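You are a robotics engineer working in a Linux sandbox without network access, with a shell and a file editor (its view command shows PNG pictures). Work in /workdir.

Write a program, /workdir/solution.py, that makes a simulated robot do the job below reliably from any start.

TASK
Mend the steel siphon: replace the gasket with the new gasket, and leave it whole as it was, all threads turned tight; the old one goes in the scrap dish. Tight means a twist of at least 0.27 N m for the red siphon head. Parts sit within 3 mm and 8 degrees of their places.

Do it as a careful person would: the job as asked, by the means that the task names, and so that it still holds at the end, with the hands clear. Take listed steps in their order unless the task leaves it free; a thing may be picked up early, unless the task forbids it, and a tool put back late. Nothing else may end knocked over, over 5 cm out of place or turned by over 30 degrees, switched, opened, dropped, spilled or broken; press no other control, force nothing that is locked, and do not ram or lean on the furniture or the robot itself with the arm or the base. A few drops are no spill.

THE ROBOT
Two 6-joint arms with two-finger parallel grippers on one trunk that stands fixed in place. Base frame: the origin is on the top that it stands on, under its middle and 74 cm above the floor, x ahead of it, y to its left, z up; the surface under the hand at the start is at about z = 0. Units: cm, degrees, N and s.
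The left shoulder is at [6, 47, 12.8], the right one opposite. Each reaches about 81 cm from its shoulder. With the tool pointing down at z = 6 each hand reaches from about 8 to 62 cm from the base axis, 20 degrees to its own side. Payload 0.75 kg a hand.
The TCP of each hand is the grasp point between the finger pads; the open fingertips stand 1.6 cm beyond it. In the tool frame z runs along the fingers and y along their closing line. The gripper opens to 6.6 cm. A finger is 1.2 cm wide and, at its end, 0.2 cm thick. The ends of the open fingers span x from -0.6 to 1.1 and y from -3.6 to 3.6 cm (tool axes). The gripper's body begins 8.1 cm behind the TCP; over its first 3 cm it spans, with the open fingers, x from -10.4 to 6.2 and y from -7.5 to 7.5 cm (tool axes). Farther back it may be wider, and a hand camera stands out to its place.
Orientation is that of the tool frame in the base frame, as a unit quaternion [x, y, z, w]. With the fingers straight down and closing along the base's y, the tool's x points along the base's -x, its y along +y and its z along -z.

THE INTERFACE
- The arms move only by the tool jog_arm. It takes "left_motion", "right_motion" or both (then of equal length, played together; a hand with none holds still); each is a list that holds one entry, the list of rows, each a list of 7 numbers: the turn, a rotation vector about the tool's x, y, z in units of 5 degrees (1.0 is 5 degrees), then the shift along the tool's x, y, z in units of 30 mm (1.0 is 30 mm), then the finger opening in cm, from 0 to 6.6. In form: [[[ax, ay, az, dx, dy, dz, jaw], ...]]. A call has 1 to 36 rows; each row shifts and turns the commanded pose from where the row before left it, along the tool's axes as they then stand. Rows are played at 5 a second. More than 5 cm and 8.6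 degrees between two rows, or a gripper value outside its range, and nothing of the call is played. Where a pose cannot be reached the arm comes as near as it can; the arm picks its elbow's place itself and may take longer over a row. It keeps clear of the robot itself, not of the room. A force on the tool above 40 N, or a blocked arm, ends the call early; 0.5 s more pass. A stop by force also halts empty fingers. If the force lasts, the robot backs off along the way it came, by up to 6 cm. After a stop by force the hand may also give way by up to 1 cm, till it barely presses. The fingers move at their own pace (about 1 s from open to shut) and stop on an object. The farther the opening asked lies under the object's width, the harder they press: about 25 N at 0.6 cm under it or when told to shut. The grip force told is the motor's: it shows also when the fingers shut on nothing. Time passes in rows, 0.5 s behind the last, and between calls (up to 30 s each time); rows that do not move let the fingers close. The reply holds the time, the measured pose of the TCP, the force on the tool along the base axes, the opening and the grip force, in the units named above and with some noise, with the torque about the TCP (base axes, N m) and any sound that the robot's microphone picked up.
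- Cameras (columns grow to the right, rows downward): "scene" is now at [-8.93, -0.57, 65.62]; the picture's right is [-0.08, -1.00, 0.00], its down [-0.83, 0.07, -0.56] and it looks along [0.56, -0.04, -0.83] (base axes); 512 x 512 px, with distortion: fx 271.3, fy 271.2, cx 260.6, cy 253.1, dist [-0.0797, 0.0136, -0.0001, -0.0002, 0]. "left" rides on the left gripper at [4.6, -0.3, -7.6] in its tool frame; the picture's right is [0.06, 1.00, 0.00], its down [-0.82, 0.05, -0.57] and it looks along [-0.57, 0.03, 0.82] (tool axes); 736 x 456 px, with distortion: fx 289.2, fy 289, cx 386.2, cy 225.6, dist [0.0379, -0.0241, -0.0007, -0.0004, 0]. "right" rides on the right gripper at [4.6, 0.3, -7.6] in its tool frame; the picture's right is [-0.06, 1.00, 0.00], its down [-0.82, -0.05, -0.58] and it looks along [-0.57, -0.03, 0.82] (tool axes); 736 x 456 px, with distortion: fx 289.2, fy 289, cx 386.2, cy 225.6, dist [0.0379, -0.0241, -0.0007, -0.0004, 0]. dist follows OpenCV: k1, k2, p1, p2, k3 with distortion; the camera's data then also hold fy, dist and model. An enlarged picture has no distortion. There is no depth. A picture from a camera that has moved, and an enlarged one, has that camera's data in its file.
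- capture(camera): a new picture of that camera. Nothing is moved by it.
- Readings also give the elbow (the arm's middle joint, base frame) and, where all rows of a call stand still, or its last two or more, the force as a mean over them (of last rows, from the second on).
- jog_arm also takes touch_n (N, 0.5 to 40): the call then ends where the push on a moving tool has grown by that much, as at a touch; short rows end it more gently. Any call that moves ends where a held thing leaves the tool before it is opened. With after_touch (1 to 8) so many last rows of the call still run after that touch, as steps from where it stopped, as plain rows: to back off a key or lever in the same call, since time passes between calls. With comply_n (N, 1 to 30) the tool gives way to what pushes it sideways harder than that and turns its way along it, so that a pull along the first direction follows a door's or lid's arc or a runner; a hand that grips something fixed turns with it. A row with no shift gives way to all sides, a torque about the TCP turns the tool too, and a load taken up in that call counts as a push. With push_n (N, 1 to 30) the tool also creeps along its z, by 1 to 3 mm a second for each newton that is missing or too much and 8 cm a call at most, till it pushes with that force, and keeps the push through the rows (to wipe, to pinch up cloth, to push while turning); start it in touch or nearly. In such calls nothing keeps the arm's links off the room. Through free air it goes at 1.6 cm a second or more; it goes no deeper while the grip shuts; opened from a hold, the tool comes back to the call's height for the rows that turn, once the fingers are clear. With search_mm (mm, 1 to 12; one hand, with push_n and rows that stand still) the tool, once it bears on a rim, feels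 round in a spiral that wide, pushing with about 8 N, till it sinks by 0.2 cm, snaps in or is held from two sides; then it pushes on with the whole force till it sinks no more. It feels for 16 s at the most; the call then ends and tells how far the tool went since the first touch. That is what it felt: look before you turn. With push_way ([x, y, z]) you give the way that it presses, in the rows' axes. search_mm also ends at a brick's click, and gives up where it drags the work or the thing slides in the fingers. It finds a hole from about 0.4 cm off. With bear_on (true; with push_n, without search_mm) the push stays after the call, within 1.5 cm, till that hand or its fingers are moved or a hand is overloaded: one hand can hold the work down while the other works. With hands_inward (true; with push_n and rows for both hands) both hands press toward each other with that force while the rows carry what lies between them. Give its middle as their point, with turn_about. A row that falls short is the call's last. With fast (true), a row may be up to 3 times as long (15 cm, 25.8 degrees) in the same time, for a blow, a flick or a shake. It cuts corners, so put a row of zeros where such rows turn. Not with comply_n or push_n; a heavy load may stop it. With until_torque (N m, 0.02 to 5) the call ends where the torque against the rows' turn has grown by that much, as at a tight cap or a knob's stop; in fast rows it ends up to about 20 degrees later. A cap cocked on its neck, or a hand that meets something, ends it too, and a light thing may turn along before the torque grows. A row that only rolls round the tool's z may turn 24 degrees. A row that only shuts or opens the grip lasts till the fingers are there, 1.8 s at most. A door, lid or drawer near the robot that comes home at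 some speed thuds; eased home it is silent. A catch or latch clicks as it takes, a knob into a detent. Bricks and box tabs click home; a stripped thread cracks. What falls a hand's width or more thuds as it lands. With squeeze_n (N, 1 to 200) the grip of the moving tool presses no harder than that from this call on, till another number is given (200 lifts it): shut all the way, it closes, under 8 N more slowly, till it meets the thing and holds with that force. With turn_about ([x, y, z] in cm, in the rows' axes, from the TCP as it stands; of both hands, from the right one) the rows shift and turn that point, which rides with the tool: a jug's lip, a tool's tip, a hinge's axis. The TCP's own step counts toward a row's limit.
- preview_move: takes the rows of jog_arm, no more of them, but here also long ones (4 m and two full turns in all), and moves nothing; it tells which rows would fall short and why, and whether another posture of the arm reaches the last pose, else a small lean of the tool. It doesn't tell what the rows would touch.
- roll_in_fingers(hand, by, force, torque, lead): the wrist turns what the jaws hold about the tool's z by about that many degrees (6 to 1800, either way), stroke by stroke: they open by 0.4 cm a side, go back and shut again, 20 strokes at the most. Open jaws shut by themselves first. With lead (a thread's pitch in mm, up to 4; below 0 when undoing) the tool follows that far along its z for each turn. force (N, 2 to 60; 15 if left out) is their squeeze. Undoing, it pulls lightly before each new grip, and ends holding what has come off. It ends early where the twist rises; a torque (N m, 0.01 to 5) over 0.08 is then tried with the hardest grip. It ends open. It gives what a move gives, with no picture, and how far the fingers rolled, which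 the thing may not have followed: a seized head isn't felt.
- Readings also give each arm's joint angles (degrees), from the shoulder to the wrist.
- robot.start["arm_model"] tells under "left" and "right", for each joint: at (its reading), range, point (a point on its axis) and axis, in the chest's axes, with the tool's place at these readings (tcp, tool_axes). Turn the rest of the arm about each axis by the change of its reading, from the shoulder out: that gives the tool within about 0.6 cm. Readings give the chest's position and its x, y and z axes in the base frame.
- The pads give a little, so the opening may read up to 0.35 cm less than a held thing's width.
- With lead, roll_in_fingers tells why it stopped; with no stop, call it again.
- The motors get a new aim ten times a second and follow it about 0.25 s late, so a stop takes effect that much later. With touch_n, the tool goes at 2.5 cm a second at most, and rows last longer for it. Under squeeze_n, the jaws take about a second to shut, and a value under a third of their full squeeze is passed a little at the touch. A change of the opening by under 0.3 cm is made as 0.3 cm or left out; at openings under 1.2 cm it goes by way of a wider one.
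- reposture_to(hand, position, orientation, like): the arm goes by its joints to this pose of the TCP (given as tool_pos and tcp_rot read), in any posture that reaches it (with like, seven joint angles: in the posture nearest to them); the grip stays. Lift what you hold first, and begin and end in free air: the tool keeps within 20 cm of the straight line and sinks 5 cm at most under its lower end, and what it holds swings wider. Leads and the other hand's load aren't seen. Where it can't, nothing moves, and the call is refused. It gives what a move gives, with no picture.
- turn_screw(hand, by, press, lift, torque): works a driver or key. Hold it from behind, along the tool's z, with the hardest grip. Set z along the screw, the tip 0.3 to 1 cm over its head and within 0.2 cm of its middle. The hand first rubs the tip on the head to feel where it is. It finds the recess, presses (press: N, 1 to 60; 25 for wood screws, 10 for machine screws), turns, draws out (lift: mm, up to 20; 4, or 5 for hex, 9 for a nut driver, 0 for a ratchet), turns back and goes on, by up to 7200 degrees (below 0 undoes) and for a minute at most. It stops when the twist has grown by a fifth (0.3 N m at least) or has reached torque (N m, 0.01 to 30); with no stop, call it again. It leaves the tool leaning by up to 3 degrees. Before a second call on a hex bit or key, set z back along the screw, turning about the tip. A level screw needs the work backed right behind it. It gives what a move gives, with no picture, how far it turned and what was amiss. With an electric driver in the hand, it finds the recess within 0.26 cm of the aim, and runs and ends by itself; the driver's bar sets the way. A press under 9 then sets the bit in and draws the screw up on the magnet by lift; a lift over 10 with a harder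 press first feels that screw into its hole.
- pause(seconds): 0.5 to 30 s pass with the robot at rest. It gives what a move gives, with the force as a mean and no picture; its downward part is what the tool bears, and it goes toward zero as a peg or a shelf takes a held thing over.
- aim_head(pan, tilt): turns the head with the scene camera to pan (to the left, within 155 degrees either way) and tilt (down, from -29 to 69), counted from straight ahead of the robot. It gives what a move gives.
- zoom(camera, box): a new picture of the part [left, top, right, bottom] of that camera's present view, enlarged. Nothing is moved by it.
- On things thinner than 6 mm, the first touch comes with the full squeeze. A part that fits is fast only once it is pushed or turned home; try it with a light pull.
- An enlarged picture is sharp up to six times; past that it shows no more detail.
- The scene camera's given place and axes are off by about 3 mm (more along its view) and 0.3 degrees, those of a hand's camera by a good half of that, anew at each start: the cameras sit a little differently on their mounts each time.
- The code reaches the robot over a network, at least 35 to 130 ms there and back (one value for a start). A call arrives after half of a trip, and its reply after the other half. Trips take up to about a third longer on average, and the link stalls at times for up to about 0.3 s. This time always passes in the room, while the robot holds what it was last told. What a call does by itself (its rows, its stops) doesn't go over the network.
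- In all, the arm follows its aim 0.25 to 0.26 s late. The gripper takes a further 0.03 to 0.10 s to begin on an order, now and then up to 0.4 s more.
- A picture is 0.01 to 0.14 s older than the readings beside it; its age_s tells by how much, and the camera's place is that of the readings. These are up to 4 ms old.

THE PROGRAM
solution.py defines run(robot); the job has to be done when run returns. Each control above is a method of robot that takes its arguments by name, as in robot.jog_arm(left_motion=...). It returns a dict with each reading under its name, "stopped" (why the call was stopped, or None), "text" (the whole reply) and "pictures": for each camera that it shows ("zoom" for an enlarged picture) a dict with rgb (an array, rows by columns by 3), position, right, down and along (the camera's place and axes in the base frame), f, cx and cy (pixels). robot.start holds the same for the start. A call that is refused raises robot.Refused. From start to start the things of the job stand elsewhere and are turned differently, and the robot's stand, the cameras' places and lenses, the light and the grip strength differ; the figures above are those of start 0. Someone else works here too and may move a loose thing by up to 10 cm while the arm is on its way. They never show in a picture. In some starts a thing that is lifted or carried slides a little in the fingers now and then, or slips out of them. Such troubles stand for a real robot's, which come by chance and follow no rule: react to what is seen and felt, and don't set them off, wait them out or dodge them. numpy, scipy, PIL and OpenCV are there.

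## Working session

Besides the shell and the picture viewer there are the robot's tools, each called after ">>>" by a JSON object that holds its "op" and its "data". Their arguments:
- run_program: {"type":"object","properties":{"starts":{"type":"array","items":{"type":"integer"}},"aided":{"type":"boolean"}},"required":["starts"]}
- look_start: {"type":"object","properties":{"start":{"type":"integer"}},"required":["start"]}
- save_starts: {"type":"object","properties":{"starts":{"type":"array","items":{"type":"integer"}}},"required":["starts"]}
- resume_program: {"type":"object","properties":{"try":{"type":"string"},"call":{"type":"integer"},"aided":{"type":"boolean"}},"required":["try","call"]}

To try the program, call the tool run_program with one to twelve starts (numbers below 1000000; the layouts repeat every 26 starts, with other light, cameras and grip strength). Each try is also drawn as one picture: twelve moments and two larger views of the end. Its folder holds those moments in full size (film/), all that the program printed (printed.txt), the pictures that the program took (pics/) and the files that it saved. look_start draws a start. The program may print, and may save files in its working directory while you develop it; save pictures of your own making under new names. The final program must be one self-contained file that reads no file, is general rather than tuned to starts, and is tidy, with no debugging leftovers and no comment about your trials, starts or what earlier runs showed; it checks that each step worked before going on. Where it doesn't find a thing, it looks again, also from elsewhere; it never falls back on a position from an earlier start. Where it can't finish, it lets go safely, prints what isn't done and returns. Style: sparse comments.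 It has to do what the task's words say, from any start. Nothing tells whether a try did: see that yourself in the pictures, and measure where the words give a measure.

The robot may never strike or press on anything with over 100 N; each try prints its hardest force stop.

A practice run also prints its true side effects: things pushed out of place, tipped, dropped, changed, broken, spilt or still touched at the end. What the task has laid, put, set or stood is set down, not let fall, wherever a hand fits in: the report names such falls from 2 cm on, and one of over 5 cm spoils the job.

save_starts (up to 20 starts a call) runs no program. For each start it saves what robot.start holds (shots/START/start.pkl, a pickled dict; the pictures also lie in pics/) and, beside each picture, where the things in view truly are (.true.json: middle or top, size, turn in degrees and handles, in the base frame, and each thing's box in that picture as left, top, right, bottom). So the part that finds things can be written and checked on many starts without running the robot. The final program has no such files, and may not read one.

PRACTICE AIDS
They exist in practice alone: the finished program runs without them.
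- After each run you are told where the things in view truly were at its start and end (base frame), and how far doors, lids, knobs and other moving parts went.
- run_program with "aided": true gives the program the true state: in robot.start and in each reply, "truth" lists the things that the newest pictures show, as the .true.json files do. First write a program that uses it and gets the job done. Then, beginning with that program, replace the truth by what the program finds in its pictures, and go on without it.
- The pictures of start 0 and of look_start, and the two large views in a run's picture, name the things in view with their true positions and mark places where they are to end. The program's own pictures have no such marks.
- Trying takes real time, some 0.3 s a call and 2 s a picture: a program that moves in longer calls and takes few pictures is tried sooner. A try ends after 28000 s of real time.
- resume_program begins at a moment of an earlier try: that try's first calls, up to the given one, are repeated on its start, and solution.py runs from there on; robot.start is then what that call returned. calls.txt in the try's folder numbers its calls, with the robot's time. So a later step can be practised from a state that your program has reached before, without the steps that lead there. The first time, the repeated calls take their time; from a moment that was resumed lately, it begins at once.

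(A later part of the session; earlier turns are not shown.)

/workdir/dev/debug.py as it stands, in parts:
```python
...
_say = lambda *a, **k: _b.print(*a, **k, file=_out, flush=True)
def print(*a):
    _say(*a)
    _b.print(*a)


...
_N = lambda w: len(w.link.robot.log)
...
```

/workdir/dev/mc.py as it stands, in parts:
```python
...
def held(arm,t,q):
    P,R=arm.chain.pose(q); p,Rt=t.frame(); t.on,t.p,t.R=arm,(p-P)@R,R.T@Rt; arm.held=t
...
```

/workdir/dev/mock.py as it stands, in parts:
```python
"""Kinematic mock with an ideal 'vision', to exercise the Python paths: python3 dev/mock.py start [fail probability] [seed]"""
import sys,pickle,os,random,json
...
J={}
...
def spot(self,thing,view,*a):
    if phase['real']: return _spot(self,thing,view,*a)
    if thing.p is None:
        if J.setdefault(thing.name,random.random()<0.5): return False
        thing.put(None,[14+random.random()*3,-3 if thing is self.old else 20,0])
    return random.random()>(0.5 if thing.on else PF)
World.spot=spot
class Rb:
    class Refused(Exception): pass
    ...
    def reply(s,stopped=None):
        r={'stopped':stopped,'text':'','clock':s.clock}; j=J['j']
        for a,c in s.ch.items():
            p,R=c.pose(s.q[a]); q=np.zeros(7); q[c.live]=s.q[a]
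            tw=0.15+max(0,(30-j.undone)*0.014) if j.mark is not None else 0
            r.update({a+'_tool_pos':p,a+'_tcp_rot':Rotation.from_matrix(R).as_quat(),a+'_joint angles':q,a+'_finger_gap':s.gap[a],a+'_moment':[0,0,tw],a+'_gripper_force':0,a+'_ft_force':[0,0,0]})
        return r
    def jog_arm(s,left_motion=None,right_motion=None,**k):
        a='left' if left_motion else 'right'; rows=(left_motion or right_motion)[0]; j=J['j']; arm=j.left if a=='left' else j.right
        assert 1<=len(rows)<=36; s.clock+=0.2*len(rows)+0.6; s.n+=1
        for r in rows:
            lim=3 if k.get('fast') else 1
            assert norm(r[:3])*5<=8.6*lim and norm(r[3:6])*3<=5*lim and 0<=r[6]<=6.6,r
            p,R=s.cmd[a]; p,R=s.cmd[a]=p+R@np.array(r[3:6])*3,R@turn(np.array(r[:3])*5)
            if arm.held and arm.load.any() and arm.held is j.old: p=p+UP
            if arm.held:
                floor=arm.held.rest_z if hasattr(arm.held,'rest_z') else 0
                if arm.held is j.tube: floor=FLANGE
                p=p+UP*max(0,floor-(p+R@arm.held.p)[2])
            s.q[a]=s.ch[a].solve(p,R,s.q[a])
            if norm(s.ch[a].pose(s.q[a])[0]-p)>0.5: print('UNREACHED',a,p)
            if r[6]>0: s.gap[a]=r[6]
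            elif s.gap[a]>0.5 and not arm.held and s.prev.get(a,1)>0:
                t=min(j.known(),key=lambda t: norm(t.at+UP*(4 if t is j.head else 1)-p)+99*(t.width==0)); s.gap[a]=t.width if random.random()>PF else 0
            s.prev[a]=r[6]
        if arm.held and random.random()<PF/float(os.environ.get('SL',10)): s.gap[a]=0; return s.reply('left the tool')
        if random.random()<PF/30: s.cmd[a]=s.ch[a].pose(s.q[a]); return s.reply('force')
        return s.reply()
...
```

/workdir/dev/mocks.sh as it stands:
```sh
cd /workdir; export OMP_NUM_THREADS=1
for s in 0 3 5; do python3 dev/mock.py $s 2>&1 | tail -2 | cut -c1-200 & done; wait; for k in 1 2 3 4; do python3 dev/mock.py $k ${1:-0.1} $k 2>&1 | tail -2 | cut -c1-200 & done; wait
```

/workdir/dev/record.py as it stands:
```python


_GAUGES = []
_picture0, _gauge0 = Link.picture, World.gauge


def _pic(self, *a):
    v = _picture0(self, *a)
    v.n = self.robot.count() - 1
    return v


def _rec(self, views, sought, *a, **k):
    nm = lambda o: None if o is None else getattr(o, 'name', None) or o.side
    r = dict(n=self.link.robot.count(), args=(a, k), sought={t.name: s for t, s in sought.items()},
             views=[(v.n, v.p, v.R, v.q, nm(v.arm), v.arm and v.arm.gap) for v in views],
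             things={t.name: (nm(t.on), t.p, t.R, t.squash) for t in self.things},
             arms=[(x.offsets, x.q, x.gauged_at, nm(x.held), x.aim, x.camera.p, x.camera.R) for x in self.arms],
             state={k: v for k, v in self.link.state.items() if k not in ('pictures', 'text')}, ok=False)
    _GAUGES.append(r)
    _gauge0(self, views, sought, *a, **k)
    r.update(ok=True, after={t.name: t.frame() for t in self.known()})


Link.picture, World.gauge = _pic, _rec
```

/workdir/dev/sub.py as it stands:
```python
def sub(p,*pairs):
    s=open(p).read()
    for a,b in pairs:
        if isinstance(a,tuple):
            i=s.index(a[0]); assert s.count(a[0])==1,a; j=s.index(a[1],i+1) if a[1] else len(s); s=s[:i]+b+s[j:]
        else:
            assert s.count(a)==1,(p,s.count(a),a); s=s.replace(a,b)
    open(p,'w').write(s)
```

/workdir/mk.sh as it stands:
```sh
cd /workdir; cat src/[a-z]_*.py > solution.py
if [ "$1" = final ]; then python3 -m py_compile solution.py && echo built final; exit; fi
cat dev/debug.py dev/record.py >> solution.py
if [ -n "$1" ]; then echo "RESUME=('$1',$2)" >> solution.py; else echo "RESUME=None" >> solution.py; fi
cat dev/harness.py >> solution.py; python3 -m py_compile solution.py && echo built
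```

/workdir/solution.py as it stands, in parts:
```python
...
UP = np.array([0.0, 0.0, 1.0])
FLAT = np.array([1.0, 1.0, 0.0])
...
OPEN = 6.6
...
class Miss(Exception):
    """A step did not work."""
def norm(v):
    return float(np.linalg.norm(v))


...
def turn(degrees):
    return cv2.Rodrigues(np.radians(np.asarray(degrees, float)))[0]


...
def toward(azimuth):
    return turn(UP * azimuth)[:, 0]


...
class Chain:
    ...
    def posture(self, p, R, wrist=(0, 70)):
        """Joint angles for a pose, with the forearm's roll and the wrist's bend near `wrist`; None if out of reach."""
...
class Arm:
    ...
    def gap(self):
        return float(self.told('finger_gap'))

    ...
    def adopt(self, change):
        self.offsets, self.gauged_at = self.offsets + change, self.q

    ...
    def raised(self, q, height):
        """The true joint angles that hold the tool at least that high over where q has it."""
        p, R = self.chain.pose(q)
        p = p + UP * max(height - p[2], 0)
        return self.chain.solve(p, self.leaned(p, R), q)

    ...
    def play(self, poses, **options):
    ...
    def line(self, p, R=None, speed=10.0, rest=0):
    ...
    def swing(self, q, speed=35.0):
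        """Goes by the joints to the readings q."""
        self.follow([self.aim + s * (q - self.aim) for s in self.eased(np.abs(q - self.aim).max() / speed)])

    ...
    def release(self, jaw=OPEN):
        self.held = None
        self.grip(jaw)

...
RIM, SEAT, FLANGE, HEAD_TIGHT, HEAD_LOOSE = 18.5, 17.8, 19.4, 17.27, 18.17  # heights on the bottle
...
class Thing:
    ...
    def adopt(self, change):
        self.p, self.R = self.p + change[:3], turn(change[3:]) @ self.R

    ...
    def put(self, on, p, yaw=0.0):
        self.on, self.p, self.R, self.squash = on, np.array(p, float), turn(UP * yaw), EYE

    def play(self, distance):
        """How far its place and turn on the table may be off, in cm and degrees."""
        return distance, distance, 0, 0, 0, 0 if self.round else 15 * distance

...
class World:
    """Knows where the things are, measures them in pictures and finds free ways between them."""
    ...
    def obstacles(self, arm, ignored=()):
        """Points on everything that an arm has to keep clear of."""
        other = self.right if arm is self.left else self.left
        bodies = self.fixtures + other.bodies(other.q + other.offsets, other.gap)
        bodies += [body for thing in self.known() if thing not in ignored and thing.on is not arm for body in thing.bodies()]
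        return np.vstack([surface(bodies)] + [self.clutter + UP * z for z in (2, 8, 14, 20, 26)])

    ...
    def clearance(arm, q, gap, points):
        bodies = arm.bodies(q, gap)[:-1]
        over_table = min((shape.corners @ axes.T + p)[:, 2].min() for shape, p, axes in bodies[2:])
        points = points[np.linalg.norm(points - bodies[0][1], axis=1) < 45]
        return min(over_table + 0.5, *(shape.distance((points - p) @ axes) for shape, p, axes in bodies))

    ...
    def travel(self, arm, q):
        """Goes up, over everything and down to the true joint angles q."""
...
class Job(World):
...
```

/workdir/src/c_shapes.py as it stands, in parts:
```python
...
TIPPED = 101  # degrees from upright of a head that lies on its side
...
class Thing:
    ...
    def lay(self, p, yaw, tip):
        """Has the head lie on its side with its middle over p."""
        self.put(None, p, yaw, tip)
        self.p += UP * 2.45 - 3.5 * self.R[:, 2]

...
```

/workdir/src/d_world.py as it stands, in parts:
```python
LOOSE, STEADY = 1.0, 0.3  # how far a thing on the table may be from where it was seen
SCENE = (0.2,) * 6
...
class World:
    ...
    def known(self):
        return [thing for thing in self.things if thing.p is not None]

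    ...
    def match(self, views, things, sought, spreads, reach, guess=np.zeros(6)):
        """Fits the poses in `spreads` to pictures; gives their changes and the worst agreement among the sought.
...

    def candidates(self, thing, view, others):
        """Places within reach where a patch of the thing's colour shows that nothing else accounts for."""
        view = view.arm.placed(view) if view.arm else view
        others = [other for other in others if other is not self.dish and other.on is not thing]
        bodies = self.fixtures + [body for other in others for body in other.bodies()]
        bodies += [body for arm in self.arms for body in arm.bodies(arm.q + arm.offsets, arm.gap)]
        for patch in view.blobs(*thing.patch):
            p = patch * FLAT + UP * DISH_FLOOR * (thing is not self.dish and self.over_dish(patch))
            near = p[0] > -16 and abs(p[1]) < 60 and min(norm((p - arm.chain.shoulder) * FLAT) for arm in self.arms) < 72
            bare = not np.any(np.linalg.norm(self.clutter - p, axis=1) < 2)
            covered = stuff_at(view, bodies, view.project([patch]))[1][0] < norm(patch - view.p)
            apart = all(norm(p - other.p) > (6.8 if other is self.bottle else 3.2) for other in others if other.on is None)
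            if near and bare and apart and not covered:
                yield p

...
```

```bash
cd /workdir && export OMP_NUM_THREADS=1 && python3 - <<'E'
import sys; sys.path.insert(0,'dev')
from sub import sub
sub('dev/mock.py',("""        thing.put(None,[14+random.random()*3,-3 if thing is self.old else 20,0])
""","""        thing.put(None,[14+random.random()*3,-3 if thing is self.old else 20,0])
        if thing is self.head and random.random()<0.7:
            thing.lay(thing.p,random.random()*360,random.choice([-1,1])*TIPPED); print('HEAD LIES')
"""),
("""                if arm.held is j.tube: floor=FLANGE
""","""                if arm.held is j.tube: floor=FLANGE
                if arm.held.tip: floor=3.1
"""),
("""        if arm.held and random.random()<PF/float(os.environ.get('SL',10))""","""        if arm.held is j.head and os.environ.get('DROP') and J.setdefault('n',[0]).__iadd__([0]).__len__()==int(os.environ['DROP']): s.gap[a]=0; J['head']=False; return s.reply('left the tool')
        if arm.held and random.random()<PF/float(os.environ.get('SL',10))"""),
("""    if thing.p is None:
        if J.setdefault""","""    if thing.on and thing is self.head and J.get('head') is False: return False
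    if thing.p is None:
        if J.setdefault"""))
E
./mk.sh && bash dev/mocks.sh 0.1; for k in 1 2 3 4 5 6; do DROP=3 python3 dev/mock.py $k 0 $k 2>&1 | tail -6 | cut -c1-200 > /tmp/m$k.txt & done; wait; tail -n 6 /tmp/m[1-6].txt; cp dev/final_046.py solution.py
```

```text
built
           ~~~~~~~^~~~~~~~~~
TypeError: unsupported operand type(s) for +: 'NoneType' and 'float'
           ~~~~~~~^~~~~~~~~~
TypeError: unsupported operand type(s) for +: 'NoneType' and 'float'
           ~~~~~~~^~~~~~~~~~
TypeError: unsupported operand type(s) for +: 'NoneType' and 'float'
           ~~~~~~~^~~~~~~~~~
TypeError: unsupported operand type(s) for +: 'NoneType' and 'float'
           ~~~~~~~^~~~~~~~~~
TypeError: unsupported operand type(s) for +: 'NoneType' and 'float'
           ~~~~~~~^~~~~~~~~~
TypeError: unsupported operand type(s) for +: 'NoneType' and 'float'
           ~~~~~~~^~~~~~~~~~
TypeError: unsupported operand type(s) for +: 'NoneType' and 'float'
==> /tmp/m1.txt <==
    p, R = self.frame(changes)
           ~~~~~~~~~~^^^^^^^^^
  File "solution.py", line 822, in frame
    return origin + axes @ p, axes @ R
           ~~~~~~~^~~~~~~~~~
TypeError: unsupported operand type(s) for +: 'NoneType' and 'float'

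==> /tmp/m2.txt <==
    p, R = self.frame(changes)
           ~~~~~~~~~~^^^^^^^^^
  File "solution.py", line 822, in frame
    return origin + axes @ p, axes @ R
           ~~~~~~~^~~~~~~~~~
TypeError: unsupported operand type(s) for +: 'NoneType' and 'float'

==> /tmp/m3.txt <==
    p, R = self.frame(changes)
           ~~~~~~~~~~^^^^^^^^^
  File "solution.py", line 822, in frame
    return origin + axes @ p, axes @ R
           ~~~~~~~^~~~~~~~~~
TypeError: unsupported operand type(s) for +: 'NoneType' and 'float'

==> /tmp/m4.txt <==
    p, R = self.frame(changes)
           ~~~~~~~~~~^^^^^^^^^
  File "solution.py", line 822, in frame
    return origin + axes @ p, axes @ R
           ~~~~~~~^~~~~~~~~~
TypeError: unsupported operand type(s) for +: 'NoneType' and 'float'

==> /tmp/m5.txt <==
    p, R = self.frame(changes)
           ~~~~~~~~~~^^^^^^^^^
  File "solution.py", line 822, in frame
    return origin + axes @ p, axes @ R
           ~~~~~~~^~~~~~~~~~
TypeError: unsupported operand type(s) for +: 'NoneType' and 'float'

==> /tmp/m6.txt <==
    p, R = self.frame(changes)
           ~~~~~~~~~~^^^^^^^^^
  File "solution.py", line 822, in frame
    return origin + axes @ p, axes @ R
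           ~~~~~~~^~~~~~~~~~
TypeError: unsupported operand type(s) for +: 'NoneType' and 'float'
```

```bash
cd /workdir && diff dev/src_046/d_world.py src/d_world.py; cat dev/spot_all.py
```

```text
85c85
<         before, best = (thing.on, thing.p, thing.R), (-np.inf, None, None)
---
>         best, found = -np.inf, None
87c87
<         least = 0.82 if thing is self.old else 0.7  # shadows look much like the grey gasket
---
>         tips = (0, TIPPED, -TIPPED) if thing is self.head and not thing.on else (0,)
89,93c89,98
<             moved = 0 if before[1] is None else norm(p - before[1])
<             for yaw in thing.yaws if moved < within else ():
<                 thing.put(thing.on, p, yaw)
<                 spreads = {thing: (0, 0, 0, 0, 0, 15), view: SCENE} if thing.on else {thing: thing.play(LOOSE)}
<                 changes, agreement = self.match([view], [thing] + others, [thing], spreads, 0 if thing.on else 2.5)
---
>             moved = 0 if thing.p is None else norm(p - thing.p)
>             for tip, yaw in product(tips, thing.yaws) if moved < within else ():
>                 guess = copy(thing)
>                 if tip:
>                     guess.lay(p, yaw, tip)
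>                 else:
>                     guess.put(thing.on, p, yaw)
>                 spreads = {guess: (0, 0, 0, 0, 0, 15), view: SCENE} if thing.on else {guess: guess.play(LOOSE)}
>                 changes, agreement = self.match([view], [guess] + others, [guess], spreads, 0 if thing.on else 2.5)
>                 agreement -= 0.12 * (thing is self.old or tip != 0)  # these are more easily mistaken
95,99c100,105
<                 if agreement > least and score > best[0]:
<                     thing.adopt(changes[thing])
<                     best = score, thing.p, thing.R
<         thing.on, thing.p, thing.R = before if best[1] is None else (thing.on, *best[1:])
<         return best[1] is not None
---
>                 if agreement > 0.7 and score > best:
>                     guess.adopt(changes[guess])
>                     best, found = score, guess
>         if found:
>             thing.p, thing.R, thing.tip, thing.squash = found.p, found.R, found.tip, EYE
>         return found is not None
236c242
<             if q is None or q[4] < 15 or abs(q[5]) > 135:
---
>             if q is None or q[4] < 15 or abs(q[5]) > (135 if R[2, 2] < -0.72 else 162):
280c286,287
<         start, end = arm.raised(arm.aim + arm.offsets, TRAVEL_HEIGHT), arm.raised(q, TRAVEL_HEIGHT)
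---
>         height = TRAVEL_HEIGHT + 6 * (arm.held is self.head and self.head.R[2, 2] > -0.8)  # held aslant, it swings low
>         start, end = arm.raised(arm.aim + arm.offsets, height), arm.raised(q, height)
exec(open('/workdir/dev/state.py').read())
from multiprocessing import Pool
def one(name):
    # last scene capture before the old gasket is fetched: all candidates with their agreement
    j,log,G,restore=world(name)
    gs=[g for g in G if list(g['sought'])==['old gasket'] and g['things']['old gasket'][0] is None and g['ok']]
    if not gs and name[:3]!='044': return ''
    if not gs:
        g=G[-1]; true=np.array([13.7,-4.1,0]); k=650
    else:
        g=gs[-1]; true=g['after']['old gasket'][0]; k=max(k for k in range(g['n']) if log[k][0]=='capture' and log[k][1]['camera']=='scene')
    restore(g); at_rest(j); v=pic(log,k); j.old.p=None; t=f=0; fp=None
    others=j.known()
    for p in j.candidates(j.old,v,others):
        j.old.put(None,p); ch,a=j.match([v],[j.old]+others,[j.old],{j.old:j.old.play(LOOSE)},2.5)
        if norm(p+ch[j.old][:3]-true)<1.5: t=max(t,a)
        elif a>f: f,fp=a,p
    return f"{name.split('start')[1]}:{t:.2f}/{f:.2f}"+(f'{fp[:2].round()}' if f>0.65 else '')
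with Pool(4) as p: print(' '.join(p.map(one,runs('036','037','039','043','044'))))
```

```bash
cd /workdir && export OMP_NUM_THREADS=1 && python3 - <<'E'
import sys; sys.path.insert(0,'dev')
from sub import sub
sub('src/d_world.py',(("        best, found = -np.inf, None\n        others","    def candidates"),'''        last, best, found = copy(thing), -np.inf, None
        others = [other for other in self.known() if other is not thing]
        tips = (0, TIPPED, -TIPPED) if thing is self.head and not thing.on else (0,)
        for p in [thing.p] if thing.on else self.candidates(thing, view, others):
            moved = 0 if last.p is None else norm(p - last.p)
            for tip, yaw in product(tips, thing.yaws) if moved < within else ():
                if tip:
                    thing.lay(p, yaw, tip)
                else:
                    thing.put(thing.on, p, yaw)
                spreads = {thing: (0, 0, 0, 0, 0, 15), view: SCENE} if thing.on else {thing: thing.play(LOOSE)}
                changes, agreement = self.match([view], [thing] + others, [thing], spreads, 0 if thing.on else 2.5)
                agreement -= 0.12 * (thing is self.old or tip != 0)  # these are more easily mistaken
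                score = agreement - 0.005 * min(moved, 10)
                if agreement > 0.7 and score > best:
                    thing.adopt(changes[thing])
                    best, found = score, copy(thing)
        kept = found or last
        thing.p, thing.R, thing.tip = kept.p, kept.R, kept.tip
        return found is not None

'''))
E
sed -n 80,108p src/d_world.py; ./mk.sh && bash dev/mocks.sh 0.1; for k in 1 2 3 4 5 6; do DROP=3 python3 dev/mock.py $k 0 $k 2>&1 | tail -6 | cut -c1-200 > /tmp/m$k.txt & done; wait; tail -n 6 /tmp/m[1-6].txt; cp dev/final_046.py solution.py
```

```text
            if owner not in views:
                owner.adopt(change)

    def spot(self, thing, view, within=np.inf):
        """Looks for a thing in one picture, up to some distance from its last place."""
        last, best, found = copy(thing), -np.inf, None
        others = [other for other in self.known() if other is not thing]
        tips = (0, TIPPED, -TIPPED) if thing is self.head and not thing.on else (0,)
        for p in [thing.p] if thing.on else self.candidates(thing, view, others):
            moved = 0 if last.p is None else norm(p - last.p)
            for tip, yaw in product(tips, thing.yaws) if moved < within else ():
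                if tip:
                    thing.lay(p, yaw, tip)
                else:
                    thing.put(thing.on, p, yaw)
                spreads = {thing: (0, 0, 0, 0, 0, 15), view: SCENE} if thing.on else {thing: thing.play(LOOSE)}
                changes, agreement = self.match([view], [thing] + others, [thing], spreads, 0 if thing.on else 2.5)
                agreement -= 0.12 * (thing is self.old or tip != 0)  # these are more easily mistaken
                score = agreement - 0.005 * min(moved, 10)
                if agreement > 0.7 and score > best:
                    thing.adopt(changes[thing])
                    best, found = score, copy(thing)
        kept = found or last
        thing.p, thing.R, thing.tip = kept.p, kept.R, kept.tip
        return found is not None

    def candidates(self, thing, view, others):
        """Places within reach where a patch of the thing's colour shows that nothing else accounts for."""
        view = view.arm.placed(view) if view.arm else view
built
The gasket is replaced, the head is tight and the old gasket is in the dish.
clock 647 jogs 359 [None, None]
The gasket is replaced, the head is tight and the old gasket is in the dish.
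clock 662 jogs 359 [None, None]
The gasket is replaced, the head is tight and the old gasket is in the dish.
clock 658 jogs 361 [None, None]
The gasket is replaced, the head is tight and the old gasket is in the dish.
clock 767 jogs 426 [None, None]
The gasket is replaced, the head is tight and the old gasket is in the dish.
clock 890 jogs 487 [None, None]
The gasket is replaced, the head is tight and the old gasket is in the dish.
clock 785 jogs 424 [None, None]
Not done: finding the parts, taking the head off, lifting the dip tube out, taking the old gasket out, fitting the new gasket, putting the dip tube back, putting the head on, tightening the head, putt
clock 266 jogs 180 [None, None]
==> /tmp/m1.txt <==
While taking the head off: the head slipped out of the left hand.
HEAD LIES
The gasket is replaced, the head is tight and the old gasket is in the dish.
clock 755 jogs 402 [None, None]

==> /tmp/m2.txt <==
While taking the head off: the head slipped out of the left hand.
The gasket is replaced, the head is tight and the old gasket is in the dish.
clock 641 jogs 349 [None, None]

==> /tmp/m3.txt <==
While taking the head off: the head slipped out of the left hand.
HEAD LIES
The gasket is replaced, the head is tight and the old gasket is in the dish.
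clock 745 jogs 401 [None, None]

==> /tmp/m4.txt <==
While finding the parts: the new gasket was not found.
While finding the parts: the new gasket was not found.
While finding the parts: the new gasket was not found.
While finding the parts: the new gasket was not found.
Not done: finding the parts, taking the head off, lifting the dip tube out, taking the old gasket out, fitting the new gasket, putting the dip tube back, putting the head on, tightening the head, putt
clock 284 jogs 195 [None, None]

==> /tmp/m5.txt <==
While taking the head off: the head slipped out of the left hand.
HEAD LIES
The gasket is replaced, the head is tight and the old gasket is in the dish.
clock 758 jogs 402 [None, None]

==> /tmp/m6.txt <==
While taking the head off: the head slipped out of the left hand.
The gasket is replaced, the head is tight and the old gasket is in the dish.
clock 644 jogs 351 [None, None]
```

```bash
cd /workdir && export OMP_NUM_THREADS=1 && cat > dev/stage.py <<'E'


# practice only: the head is let go aslant over the table, to try standing it up again
_set_down, _steps2 = Job.set_down, Job.steps


def _sd(self, arm, place, q, by_sight=True):
    if arm.held is not self.head or hasattr(self, 'staged'):
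        return _set_down(self, arm, place, q, by_sight)
    self.staged = True
    rng = np.random.default_rng(int(abs(self.bottle.p[0] * 10)))
    self.travel(arm, arm.raised(q, 20))
    p, R = arm.goal
    for _ in range(60):
        tilted = turn(toward(rng.uniform(0, 360)) * 50) @ R
        at = p * FLAT + UP * 13 + rng.uniform(-4, 4, 3) * FLAT
        g = arm.chain.posture(at, tilted)
        if g is not None and g[4] > 20 and abs(g[5]) < 130 and self.clearance(arm, g, OPEN, self.obstacles(arm)) > 2:
            break
    arm.swing(arm.raised(g, 20) - arm.offsets)
    arm.line(at, tilted)
    arm.release()
    self.head.on = self.head.p = None
    raise Miss('staged drop')


Job.set_down = _sd
Job.steps = lambda self: [s for k, s in enumerate(_steps2(self)) if k in (0, 1, 6, 7)]
_spot0 = World.spot


def _sp(self, thing, view, *a):
    r = _spot0(self, thing, view, *a)
    if thing is self.head:
        _say(_N(self), 'spot head', r, thing.p, 'tip', thing.tip, 'yaw', None if thing.p is None else round(thing.yaw), None if thing.p is None else thing.R[:, 2])
    return r


World.spot = _sp
E
cat > mkstage.sh <<'E'
cd /workdir; cat src/[a-z]_*.py dev/debug.py dev/record.py dev/stage.py > solution.py
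if [ -n "$1" ]; then echo "RESUME=('$1',$2)" >> solution.py; else echo "RESUME=None" >> solution.py; fi
cat dev/harness.py >> solution.py; python3 -m py_compile solution.py && echo built
E
chmod +x mkstage.sh; ./mkstage.sh; for k in 1 2 3 5; do python3 dev/mock.py $k 0 $k 2>&1 | tail -4 | cut -c1-200 > /tmp/m$k.txt & done; wait; tail -n 6 /tmp/m[1235].txt
```

```text
built
==> /tmp/m1.txt <==
While taking the head off: the fingers shut to 3.5 cm, not on the head.
While taking the head off: the fingers shut to 3.5 cm, not on the head.
Not done: taking the head off, putting the head on, tightening the head.
clock 376 jogs 196 [None, None]

==> /tmp/m2.txt <==
While taking the head off: staged drop.
HEAD LIES
The gasket is replaced, the head is tight and the old gasket is in the dish.
clock 555 jogs 288 [None, None]

==> /tmp/m3.txt <==
While taking the head off: staged drop.
HEAD LIES
The gasket is replaced, the head is tight and the old gasket is in the dish.
clock 557 jogs 287 [None, None]

==> /tmp/m5.txt <==
While taking the head off: the fingers shut to 3.5 cm, not on the head.
While taking the head off: the fingers shut to 3.5 cm, not on the head.
Not done: taking the head off, putting the head on, tightening the head.
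clock 372 jogs 196 [None, None]
```

>>> {"op": "run_program", "data": {"starts": [0,1,2,3,5,6,7,8]}}

```text
start 0: the program ran to its end; ended at 655 s after 360 calls; force stops 0; side effects: soda head is still touched; picture: runs/048_start0/film.png
truly, at the start (base frame, cm): new gasket middle [18.1, 18.8, 0.8], turned 129.0 degrees; red siphon head middle [25.6, 4.5, 21.1], turned -90.0 degrees; scrap dish top [19.2, -22.6, 0.4], turned -63.0 degrees; steel siphon bottle middle [25.6, 5.0, 9.3], turned -90.0 degrees; tube stand middle [30.6, 25.0, 3.8], turned -90.0 degrees; leaflet middle [52.9, 38.8, 13.3], turned -93.0 degrees; scrap dish middle [19.2, -22.6, 1.3], turned -63.0 degrees
truly, at the end (base frame, cm): new gasket middle [18.1, 18.8, 0.8], turned 129.0 degrees; white dip tube middle [25.6, 5.0, 12.8], turned -90.0 degrees; brass valve middle [25.7, 5.0, 21.9], turned -90.0 degrees; valve spring middle [25.7, 4.9, 22.7], turned -90.0 degrees; red siphon head middle [-3.7, 35.1, 3.6], turned 133.0 degrees; gasket middle [25.6, 5.0, 18.6], turned -90.0 degrees; scrap dish top [19.2, -22.6, 0.4], turned -63.0 degrees; leaflet middle [52.9, 38.8, 13.3], turned -93.0 degrees; tube stand middle [30.6, 25.0, 3.8], turned -90.0 degrees; scrap dish middle [19.2, -22.6, 1.3], turned -63.0 degrees
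While taking the head off: staged drop.
While putting the head on: the head did not show as expected.
While putting the head on: the head did not show as expected.
While putting the head on: the head did not show as expected.
While putting the head on: the head did not show as expected.
While putting the head on: the head did not show as expected.
While putting the head on: the head did not show as expected.
Not done: putting the head on, tightening the head.

start 1: the program ran to its end; ended at 725 s after 487 calls; force stops 0; side effects: none; picture: runs/048_start1/film.png
truly, at the start (base frame, cm): new gasket middle [6.2, 17.7, 0.8], turned 121.0 degrees; red siphon head middle [25.6, 4.5, 21.1], turned -90.0 degrees; scrap dish top [14.2, -13.2, 0.4], turned -84.0 degrees; steel siphon bottle middle [25.6, 5.0, 9.3], turned -90.0 degrees; tube stand middle [30.6, 25.0, 3.8], turned -90.0 degrees
truly, at the end (base frame, cm): new gasket middle [6.2, 17.7, 0.8], turned 121.0 degrees; red siphon head middle [25.5, 4.7, 21.1], turned -94.0 degrees; scrap dish top [14.2, -13.2, 0.4], turned -84.0 degrees; leaflet middle [50.8, 39.6, 13.3], turned -83.0 degrees; tube stand middle [30.6, 25.0, 3.8], turned -90.0 degrees
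While taking the head off: staged drop.
While putting the head on: the left hand has no free way to its goal.
The gasket is replaced, the head is tight and the old gasket is in the dish.

start 2: the program ran to its end; ended at 613 s after 366 calls; force stops 0; side effects: none; picture: runs/048_start2/film.png
truly, at the start (base frame, cm): new gasket middle [17.9, 27.2, 0.8], turned 113.0 degrees; red siphon head middle [30.6, 9.5, 21.1], turned -90.0 degrees; scrap dish top [13.0, -9.7, 0.4], turned -92.0 degrees; tube stand middle [35.6, 30.0, 3.8], turned -90.0 degrees; steel siphon bottle middle [30.6, 10.0, 9.3], turned -90.0 degrees; leaflet middle [55.7, 42.3, 13.3], turned -84.0 degrees
truly, at the end (base frame, cm): new gasket middle [17.9, 27.2, 0.8], turned 113.0 degrees; white dip tube middle [30.6, 10.0, 12.8], turned -90.0 degrees; brass valve middle [30.6, 10.0, 21.9], turned -90.0 degrees; valve spring middle [30.6, 10.0, 22.7], turned -90.0 degrees; red siphon head middle [4.7, 16.4, 2.3], turned -61.0 degrees; gasket middle [30.6, 10.0, 18.6], turned -90.0 degrees; scrap dish top [13.0, -9.7, 0.4], turned -92.0 degrees; leaflet middle [55.7, 42.3, 13.3], turned -84.0 degrees; tube stand middle [35.6, 30.0, 3.8], turned -90.0 degrees
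While taking the head off: staged drop.
While putting the head on: the left arm stopped: it could not reach its aim.
While putting the head on: the left arm stopped: it could not reach its aim.
While putting the head on: the left arm stopped: it could not reach its aim.
While putting the head on: the left arm stopped: it could not reach its aim.
While putting the head on: the left arm stopped: it could not reach its aim.
While putting the head on: the left arm stopped: it could not reach its aim.
Not done: putting the head on, tightening the head.

start 3: the program ran to its end; ended at 696 s after 385 calls; force stops 0; side effects: none; picture: runs/048_start3/film.png
truly, at the start (base frame, cm): new gasket middle [4.9, 20.2, 0.8], turned -54.0 degrees; red siphon head middle [20.6, 9.5, 21.1], turned -90.0 degrees; scrap dish top [20.2, -22.3, 0.4], turned -89.0 degrees; leaflet middle [45.9, 32.8, 13.3], turned -100.0 degrees; tube stand middle [25.6, 30.0, 3.8], turned -90.0 degrees; steel siphon bottle middle [20.6, 10.0, 9.3], turned -90.0 degrees; scrap dish middle [20.2, -22.3, 1.3], turned -89.0 degrees
truly, at the end (base frame, cm): new gasket middle [4.9, 20.2, 0.8], turned -54.0 degrees; white dip tube middle [20.6, 10.1, 12.8], turned -90.0 degrees; brass valve middle [20.6, 10.1, 21.9], turned -90.0 degrees; valve spring middle [20.6, 10.0, 22.7], turned -88.0 degrees; red siphon head middle [4.9, 13.1, 3.7], turned 110.0 degrees; gasket middle [20.6, 10.1, 18.6], turned -90.0 degrees; scrap dish top [20.2, -22.3, 0.4], turned -89.0 degrees; leaflet middle [45.9, 32.8, 13.3], turned -100.0 degrees; tube stand middle [25.6, 30.0, 3.8], turned -90.0 degrees; scrap dish middle [20.2, -22.3, 1.3], turned -89.0 degrees
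While taking the head off: staged drop.
While putting the head on: the head did not show as expected.
While putting the head on: the head slipped out of the left hand.
While putting the head on: the head did not show as expected.
While putting the head on: the head did not show as expected.
While putting the head on: the head did not show as expected.
While putting the head on: the head did not show as expected.
Not done: putting the head on, tightening the head.

start 5: the program ran to its end; ended at 289 s after 209 calls; force stops 0; side effects: none; picture: runs/048_start5/film.png
truly, at the start (base frame, cm): new gasket middle [9.5, 18.8, 0.8], turned 98.0 degrees; red siphon head middle [20.6, 9.5, 21.1], turned -90.0 degrees; scrap dish top [16.2, -15.1, 0.4], turned -66.0 degrees; tube stand middle [25.6, 30.0, 3.8], turned -90.0 degrees; leaflet middle [42.3, 50.6, 13.3], turned -90.0 degrees; steel siphon bottle middle [20.6, 10.0, 9.3], turned -90.0 degrees
truly, at the end (base frame, cm): new gasket middle [9.5, 18.8, 0.8], turned 98.0 degrees; white dip tube middle [20.6, 9.9, 12.8], turned -89.0 degrees; brass valve middle [20.6, 9.9, 21.9], turned -89.0 degrees; valve spring middle [20.7, 9.9, 22.7], turned -89.0 degrees; red siphon head middle [1.7, 26.2, 3.8], turned -134.0 degrees; gasket middle [20.6, 9.9, 18.6], turned -89.0 degrees; scrap dish top [16.2, -15.1, 0.4], turned -66.0 degrees; steel siphon bottle middle [20.6, 9.9, 9.3], turned -89.0 degrees; tube stand middle [25.6, 30.0, 3.8], turned -90.0 degrees; scrap dish middle [16.2, -15.1, 1.3], turned -66.0 degrees
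While taking the head off: staged drop.
While taking the head off: the left arm stopped: it could not reach its aim.
While taking the head off: the left arm stopped: it could not reach its aim.
While taking the head off: the left arm stopped: it could not reach its aim.
While taking the head off: the left arm stopped: it could not reach its aim.
While taking the head off: the left arm stopped: it could not reach its aim.
Not done: taking the head off, putting the head on, tightening the head.

start 6: the program ran to its end; ended at 408 s after 285 calls; force stops 0; side effects: soda head is still touched; picture: runs/048_start6/film.png
truly, at the start (base frame, cm): new gasket middle [10.8, 1.3, 0.8], turned 77.0 degrees; red siphon head middle [20.6, -0.5, 21.1], turned -90.0 degrees; scrap dish top [0.1, -16.2, 0.4], turned -92.0 degrees; leaflet middle [45.3, 31.0, 13.3], turned -100.0 degrees; steel siphon bottle middle [20.6, 0.0, 9.3], turned -90.0 degrees; tube stand middle [25.6, 20.0, 3.8], turned -90.0 degrees
truly, at the end (base frame, cm): new gasket middle [10.8, 1.3, 0.8], turned 77.0 degrees; white dip tube middle [20.6, 0.0, 12.8], turned -89.0 degrees; brass valve middle [20.6, 0.0, 21.9], turned -89.0 degrees; valve spring middle [20.6, 0.0, 22.7], turned -89.0 degrees; red siphon head middle [2.9, 11.7, 36.1], turned 107.0 degrees; gasket middle [20.6, 0.0, 18.6], turned -89.0 degrees; scrap dish top [0.1, -16.2, 0.4], turned -92.0 degrees; steel siphon bottle middle [20.6, 0.0, 9.3], turned -89.0 degrees; tube stand middle [25.6, 20.0, 3.8], turned -90.0 degrees
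While taking the head off: staged drop.
While putting the head on: the left arm stopped: it could not reach its aim.
While putting the head on: the left arm stopped: it could not reach its aim.
While putting the head on: the left arm stopped: it could not reach its aim.
While putting the head on: there is no free place for the head.
While putting the head on: there is no free place for the head.
While putting the head on: there is no free place for the head.
Not done: putting the head on, tightening the head.

start 7: the program ran to its end; ended at 764 s after 433 calls; force stops 0; side effects: soda head is still touched; picture: runs/048_start7/film.png
truly, at the start (base frame, cm): new gasket middle [21.5, 21.3, 0.8], turned 50.0 degrees; red siphon head middle [25.6, 9.5, 21.1], turned -90.0 degrees; scrap dish top [22.3, -11.4, 0.4], turned -124.0 degrees; tube stand middle [30.6, 30.0, 3.8], turned -90.0 degrees; steel siphon bottle middle [25.6, 10.0, 9.3], turned -90.0 degrees; leaflet middle [49.4, 49.3, 13.3], turned -86.0 degrees
truly, at the end (base frame, cm): new gasket middle [21.5, 21.3, 0.8], turned 50.0 degrees; white dip tube middle [25.6, 10.1, 12.8], turned -89.0 degrees; brass valve middle [25.6, 10.1, 21.9], turned -89.0 degrees; valve spring middle [25.6, 10.1, 22.7], turned -89.0 degrees; red siphon head middle [6.3, 30.0, 3.8], turned 102.0 degrees; gasket middle [25.6, 10.1, 18.6], turned -89.0 degrees; scrap dish top [22.3, -11.4, 0.4], turned -124.0 degrees; leaflet middle [49.4, 49.3, 13.3], turned -86.0 degrees; tube stand middle [30.6, 30.0, 3.8], turned -90.0 degrees
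While taking the head off: staged drop.
While taking the head off: the head was not found.
While putting the head on: the head did not show as expected.
While putting the head on: the head did not show as expected.
While putting the head on: the head did not show as expected.
While putting the head on: the head did not show as expected.
While putting the head on: the head was not found.
While putting the head on: the head did not show as expected.
Not done: putting the head on, tightening the head.

start 8: the program ran to its end; ended at 617 s after 384 calls; force stops 0; side effects: none; picture: runs/048_start8/film.png
truly, at the start (base frame, cm): new gasket middle [24.8, 36.4, 0.8], turned -150.0 degrees; red siphon head middle [25.6, 4.5, 21.1], turned -90.0 degrees; scrap dish top [21.3, -14.0, 0.4], turned -71.0 degrees; tube stand middle [30.6, 25.0, 3.8], turned -90.0 degrees; steel siphon bottle middle [25.6, 5.0, 9.3], turned -90.0 degrees; leaflet middle [50.9, 40.4, 13.3], turned -81.0 degrees
truly, at the end (base frame, cm): new gasket middle [24.8, 36.4, 0.8], turned -150.0 degrees; red siphon head middle [25.6, 5.4, 21.1], turned -88.0 degrees; scrap dish top [21.3, -14.0, 0.4], turned -71.0 degrees; leaflet middle [50.9, 40.4, 13.3], turned -81.0 degrees; tube stand middle [30.6, 25.1, 3.8], turned -90.0 degrees
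While taking the head off: staged drop.
The gasket is replaced, the head is tight and the old gasket is in the dish.
```

```bash
cd /workdir && cp dev/final_046.py solution.py && for s in 0 2 5 6; do echo "=== $s"; sed -n '/staged drop/,$p' runs/048_start$s/debug.txt | cut -c1-210 | head -28; done
```

```text
=== 0
While taking the head off: staged drop.
181 STEP taking the head off 269 18:57:47
184 spot head False [ 0.    0.   18.17] tip 0 yaw 0 [0. 0. 1.]
185 spot head True [-1.35 39.06  3.13] tip 101 yaw -23 [-0.39 -0.89 -0.22]
186 STEP putting the head on 269 18:58:57
label -180 195 noplan left [-2.34 36.83  2.58]
195 noplan left [-2.34 36.83  2.58]
195 plan left [-2.34 36.83  2.58] [129. -25. 157.   1.  53.   4.] tilt 5 0.4s
195 noplan left [-2.34 36.83  2.58]
195 noplan left [-2.34 36.83  2.58]
195 plan left [-2.34 36.83  2.58] [129. -25. 157.   1.  53.   4.] tilt 5 0.5s
201 gauge*FAIL 0.35 bottle[0 0 0 0 0 0] head[.81 .21 -.03 -2.51 4.61 -62.32] left[-.07 -.10 -.38 .80 -.19 2.41]
While putting the head on: the head did not show as expected.
214 STEP putting the head on 341 19:00:00
label -180 230 spot head True [-1.3  39.05  3.13] tip 101 yaw -24 [-0.4  -0.89 -0.22]
230 noplan left [-2.31 36.84  2.57]
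230 noplan left [-2.31 36.84  2.57]
230 plan left [-2.31 36.84  2.57] [129. -25. 157.   0.  53.   4.] tilt 5 0.5s
230 noplan left [-2.31 36.84  2.57]
230 noplan left [-2.31 36.84  2.57]
230 plan left [-2.31 36.84  2.57] [129. -25. 157.   0.  53.   4.] tilt 5 0.4s
236 gauge*FAIL 0.35 bottle[0 0 0 0 0 0] head[-.25 -.26 .01 1.97 -4.65 .66] left[-.03 .02 .22 .24 .54 .42]
While putting the head on: the head did not show as expected.
243 STEP putting the head on 404 19:01:23
label -180 259 spot head True [-1.35 39.07  3.12] tip 101 yaw -24 [-0.4  -0.88 -0.24]
259 noplan left [-2.36 36.86  2.52]
259 noplan left [-2.36 36.86  2.52]
259 plan left [-2.36 36.86  2.52] [129. -25. 157.   0.  53.   4.] tilt 5 0.5s
=== 2
While taking the head off: staged drop.
169 STEP taking the head off 256 18:57:39
172 spot head False [ 0.    0.   18.17] tip 0 yaw 0 [0. 0. 1.]
173 spot head True [16.47 10.52  3.12] tip -101 yaw 133 [-0.72 -0.66 -0.21]
174 STEP putting the head on 256 18:58:37
label -181 183 noplan left [14.67  8.87  2.6 ]
183 plan left [14.67  8.87  2.6 ] [ 77.  17. 108.  -0.  55. -60.] tilt 0 0.1s
183 noplan left [14.67  8.87  2.6 ]
183 plan left [14.67  8.87  2.6 ] [ 77.  17. 108.  -0.  55. -60.] tilt 0 0.1s
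191 gauge 1.0 bottle[0 0 0 0 0 0] head[.05 -.29 .01 9.36 9.28 .30] left[.10 -.21 -.01 -.05 -.02 -1.18]
193 gauge 0.97 bottle[0 0 0 0 0 0] head[.06 .01 .06 .41 .52 .17] left[0 .01 .02 .03 0 -.03]
199 shut head 4.85 28.5 err [0 -.05 0] [-.01 -.06 .02]
201 noplan left [ 4.55 18.98  2.64]
201 noplan left [ 5.03 18.82  2.64]
201 noplan left [ 4.05 18.87  2.64]
206 gauge 0.89 bottle[-.06 .02 0 0 0 0] left[.02 .08 -.01 .45 -.30 -.15] head[-.03 .07 -.17 1.09 .34 -.80]
222 plan left [ 5.51 18.18  2.64] [111.  23. 113. -29.  83. -28.] tilt 47 0.0s
222 plan left [ 5.51 18.18  2.64] [111.  23. 113. -29.  83. -28.] tilt 47 0.0s
While putting the head on: the left arm stopped: it could not reach its aim.
235 STEP putting the head on 368 19:00:09
242 spot head False [ 7.69 19.31  3.12] tip -101 yaw 118 [-0.87 -0.45 -0.19]
label -180 254 plan left [ 5.51 18.18  2.64] [111.  23. 113. -29.  83. -28.] tilt 47 0.1s
254 plan left [ 5.51 18.18  2.64] [111.  23. 113. -29.  83. -28.] tilt 47 0.0s
While putting the head on: the left arm stopped: it could not reach its aim.
264 STEP putting the head on 416 19:00:47
label -180 280 spot head True [ 8.03 18.67  3.1 ] tip 101 yaw -63 [-0.87 -0.45 -0.23]
280 plan left [ 5.87 17.56  2.53] [110.  24. 112. -30.  83. -28.] tilt 47 0.0s
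280 plan left [ 5.87 17.56  2.53] [110.  24. 112. -30.  83. -28.] tilt 47 0.0s
=== 5
While taking the head off: staged drop.
179 STEP taking the head off 265 18:57:33
While taking the head off: the left arm stopped: it could not reach its aim.
185 STEP taking the head off 270 18:57:38
While taking the head off: the left arm stopped: it could not reach its aim.
191 STEP taking the head off 274 18:57:43
While taking the head off: the left arm stopped: it could not reach its aim.
197 STEP taking the head off 279 18:57:49
While taking the head off: the left arm stopped: it could not reach its aim.
203 STEP taking the head off 284 18:57:55
While taking the head off: the left arm stopped: it could not reach its aim.
Not done: taking the head off, putting the head on, tightening the head.
=== 6
While taking the head off: staged drop.
197 STEP taking the head off 283 18:57:52
200 spot head False [ 0.    0.   18.17] tip 0 yaw 0 [0. 0. 1.]
201 spot head True [-10.59   6.61   3.11] tip 101 yaw 121 [ 0.84  0.52 -0.16]
202 STEP putting the head on 283 18:59:00
label 181 211 noplan left [-8.49  7.9   2.72]
211 noplan left [-8.49  7.9   2.72]
211 plan left [-8.49  7.9   2.72] [104.  12. 120.  28.  30. -57.] tilt 25 0.6s
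211 noplan left [-8.49  7.9   2.72]
211 noplan left [-8.49  7.9   2.72]
211 plan left [-8.49  7.9   2.72] [104.  12. 120.  28.  30. -57.] tilt 25 0.6s
216 gauge 0.93 bottle[0 0 0 0 0 0] head[.51 -.09 0 12.48 9.34 -.58] left[.14 -.02 -.01 .24 -.27 -.52]
218 gauge 0.92 bottle[0 0 0 0 0 0] head[.04 .01 .03 1.12 1.42 -.54] left[0 .01 .01 -.02 .01 0]
224 shut head 5.02 32.8 err [.02 .10 -.08] [-.07 .08 0]
226 noplan left [ 0.21 20.46  2.64]
226 noplan left [ 0.66 20.23  2.64]
226 noplan left [-0.3  20.44  2.64]
226 noplan left [ 1.06 19.58  2.54]
226 noplan left [-0.73 20.16  2.64]
226 noplan left [ 4.56 24.98  2.64]
226 noplan left [ 5.04 24.82  2.64]
226 noplan left [ 4.26 25.04  2.54]
While putting the head on: the left arm stopped: it could not reach its aim.
238 STEP putting the head on 363 19:00:14
239 noplan left [-1.25 18.95  2.64]
239 noplan left [-0.81 18.7   2.64]
239 noplan left [-1.76 18.95  2.64]
239 noplan left [-0.43 18.04  2.54]
```

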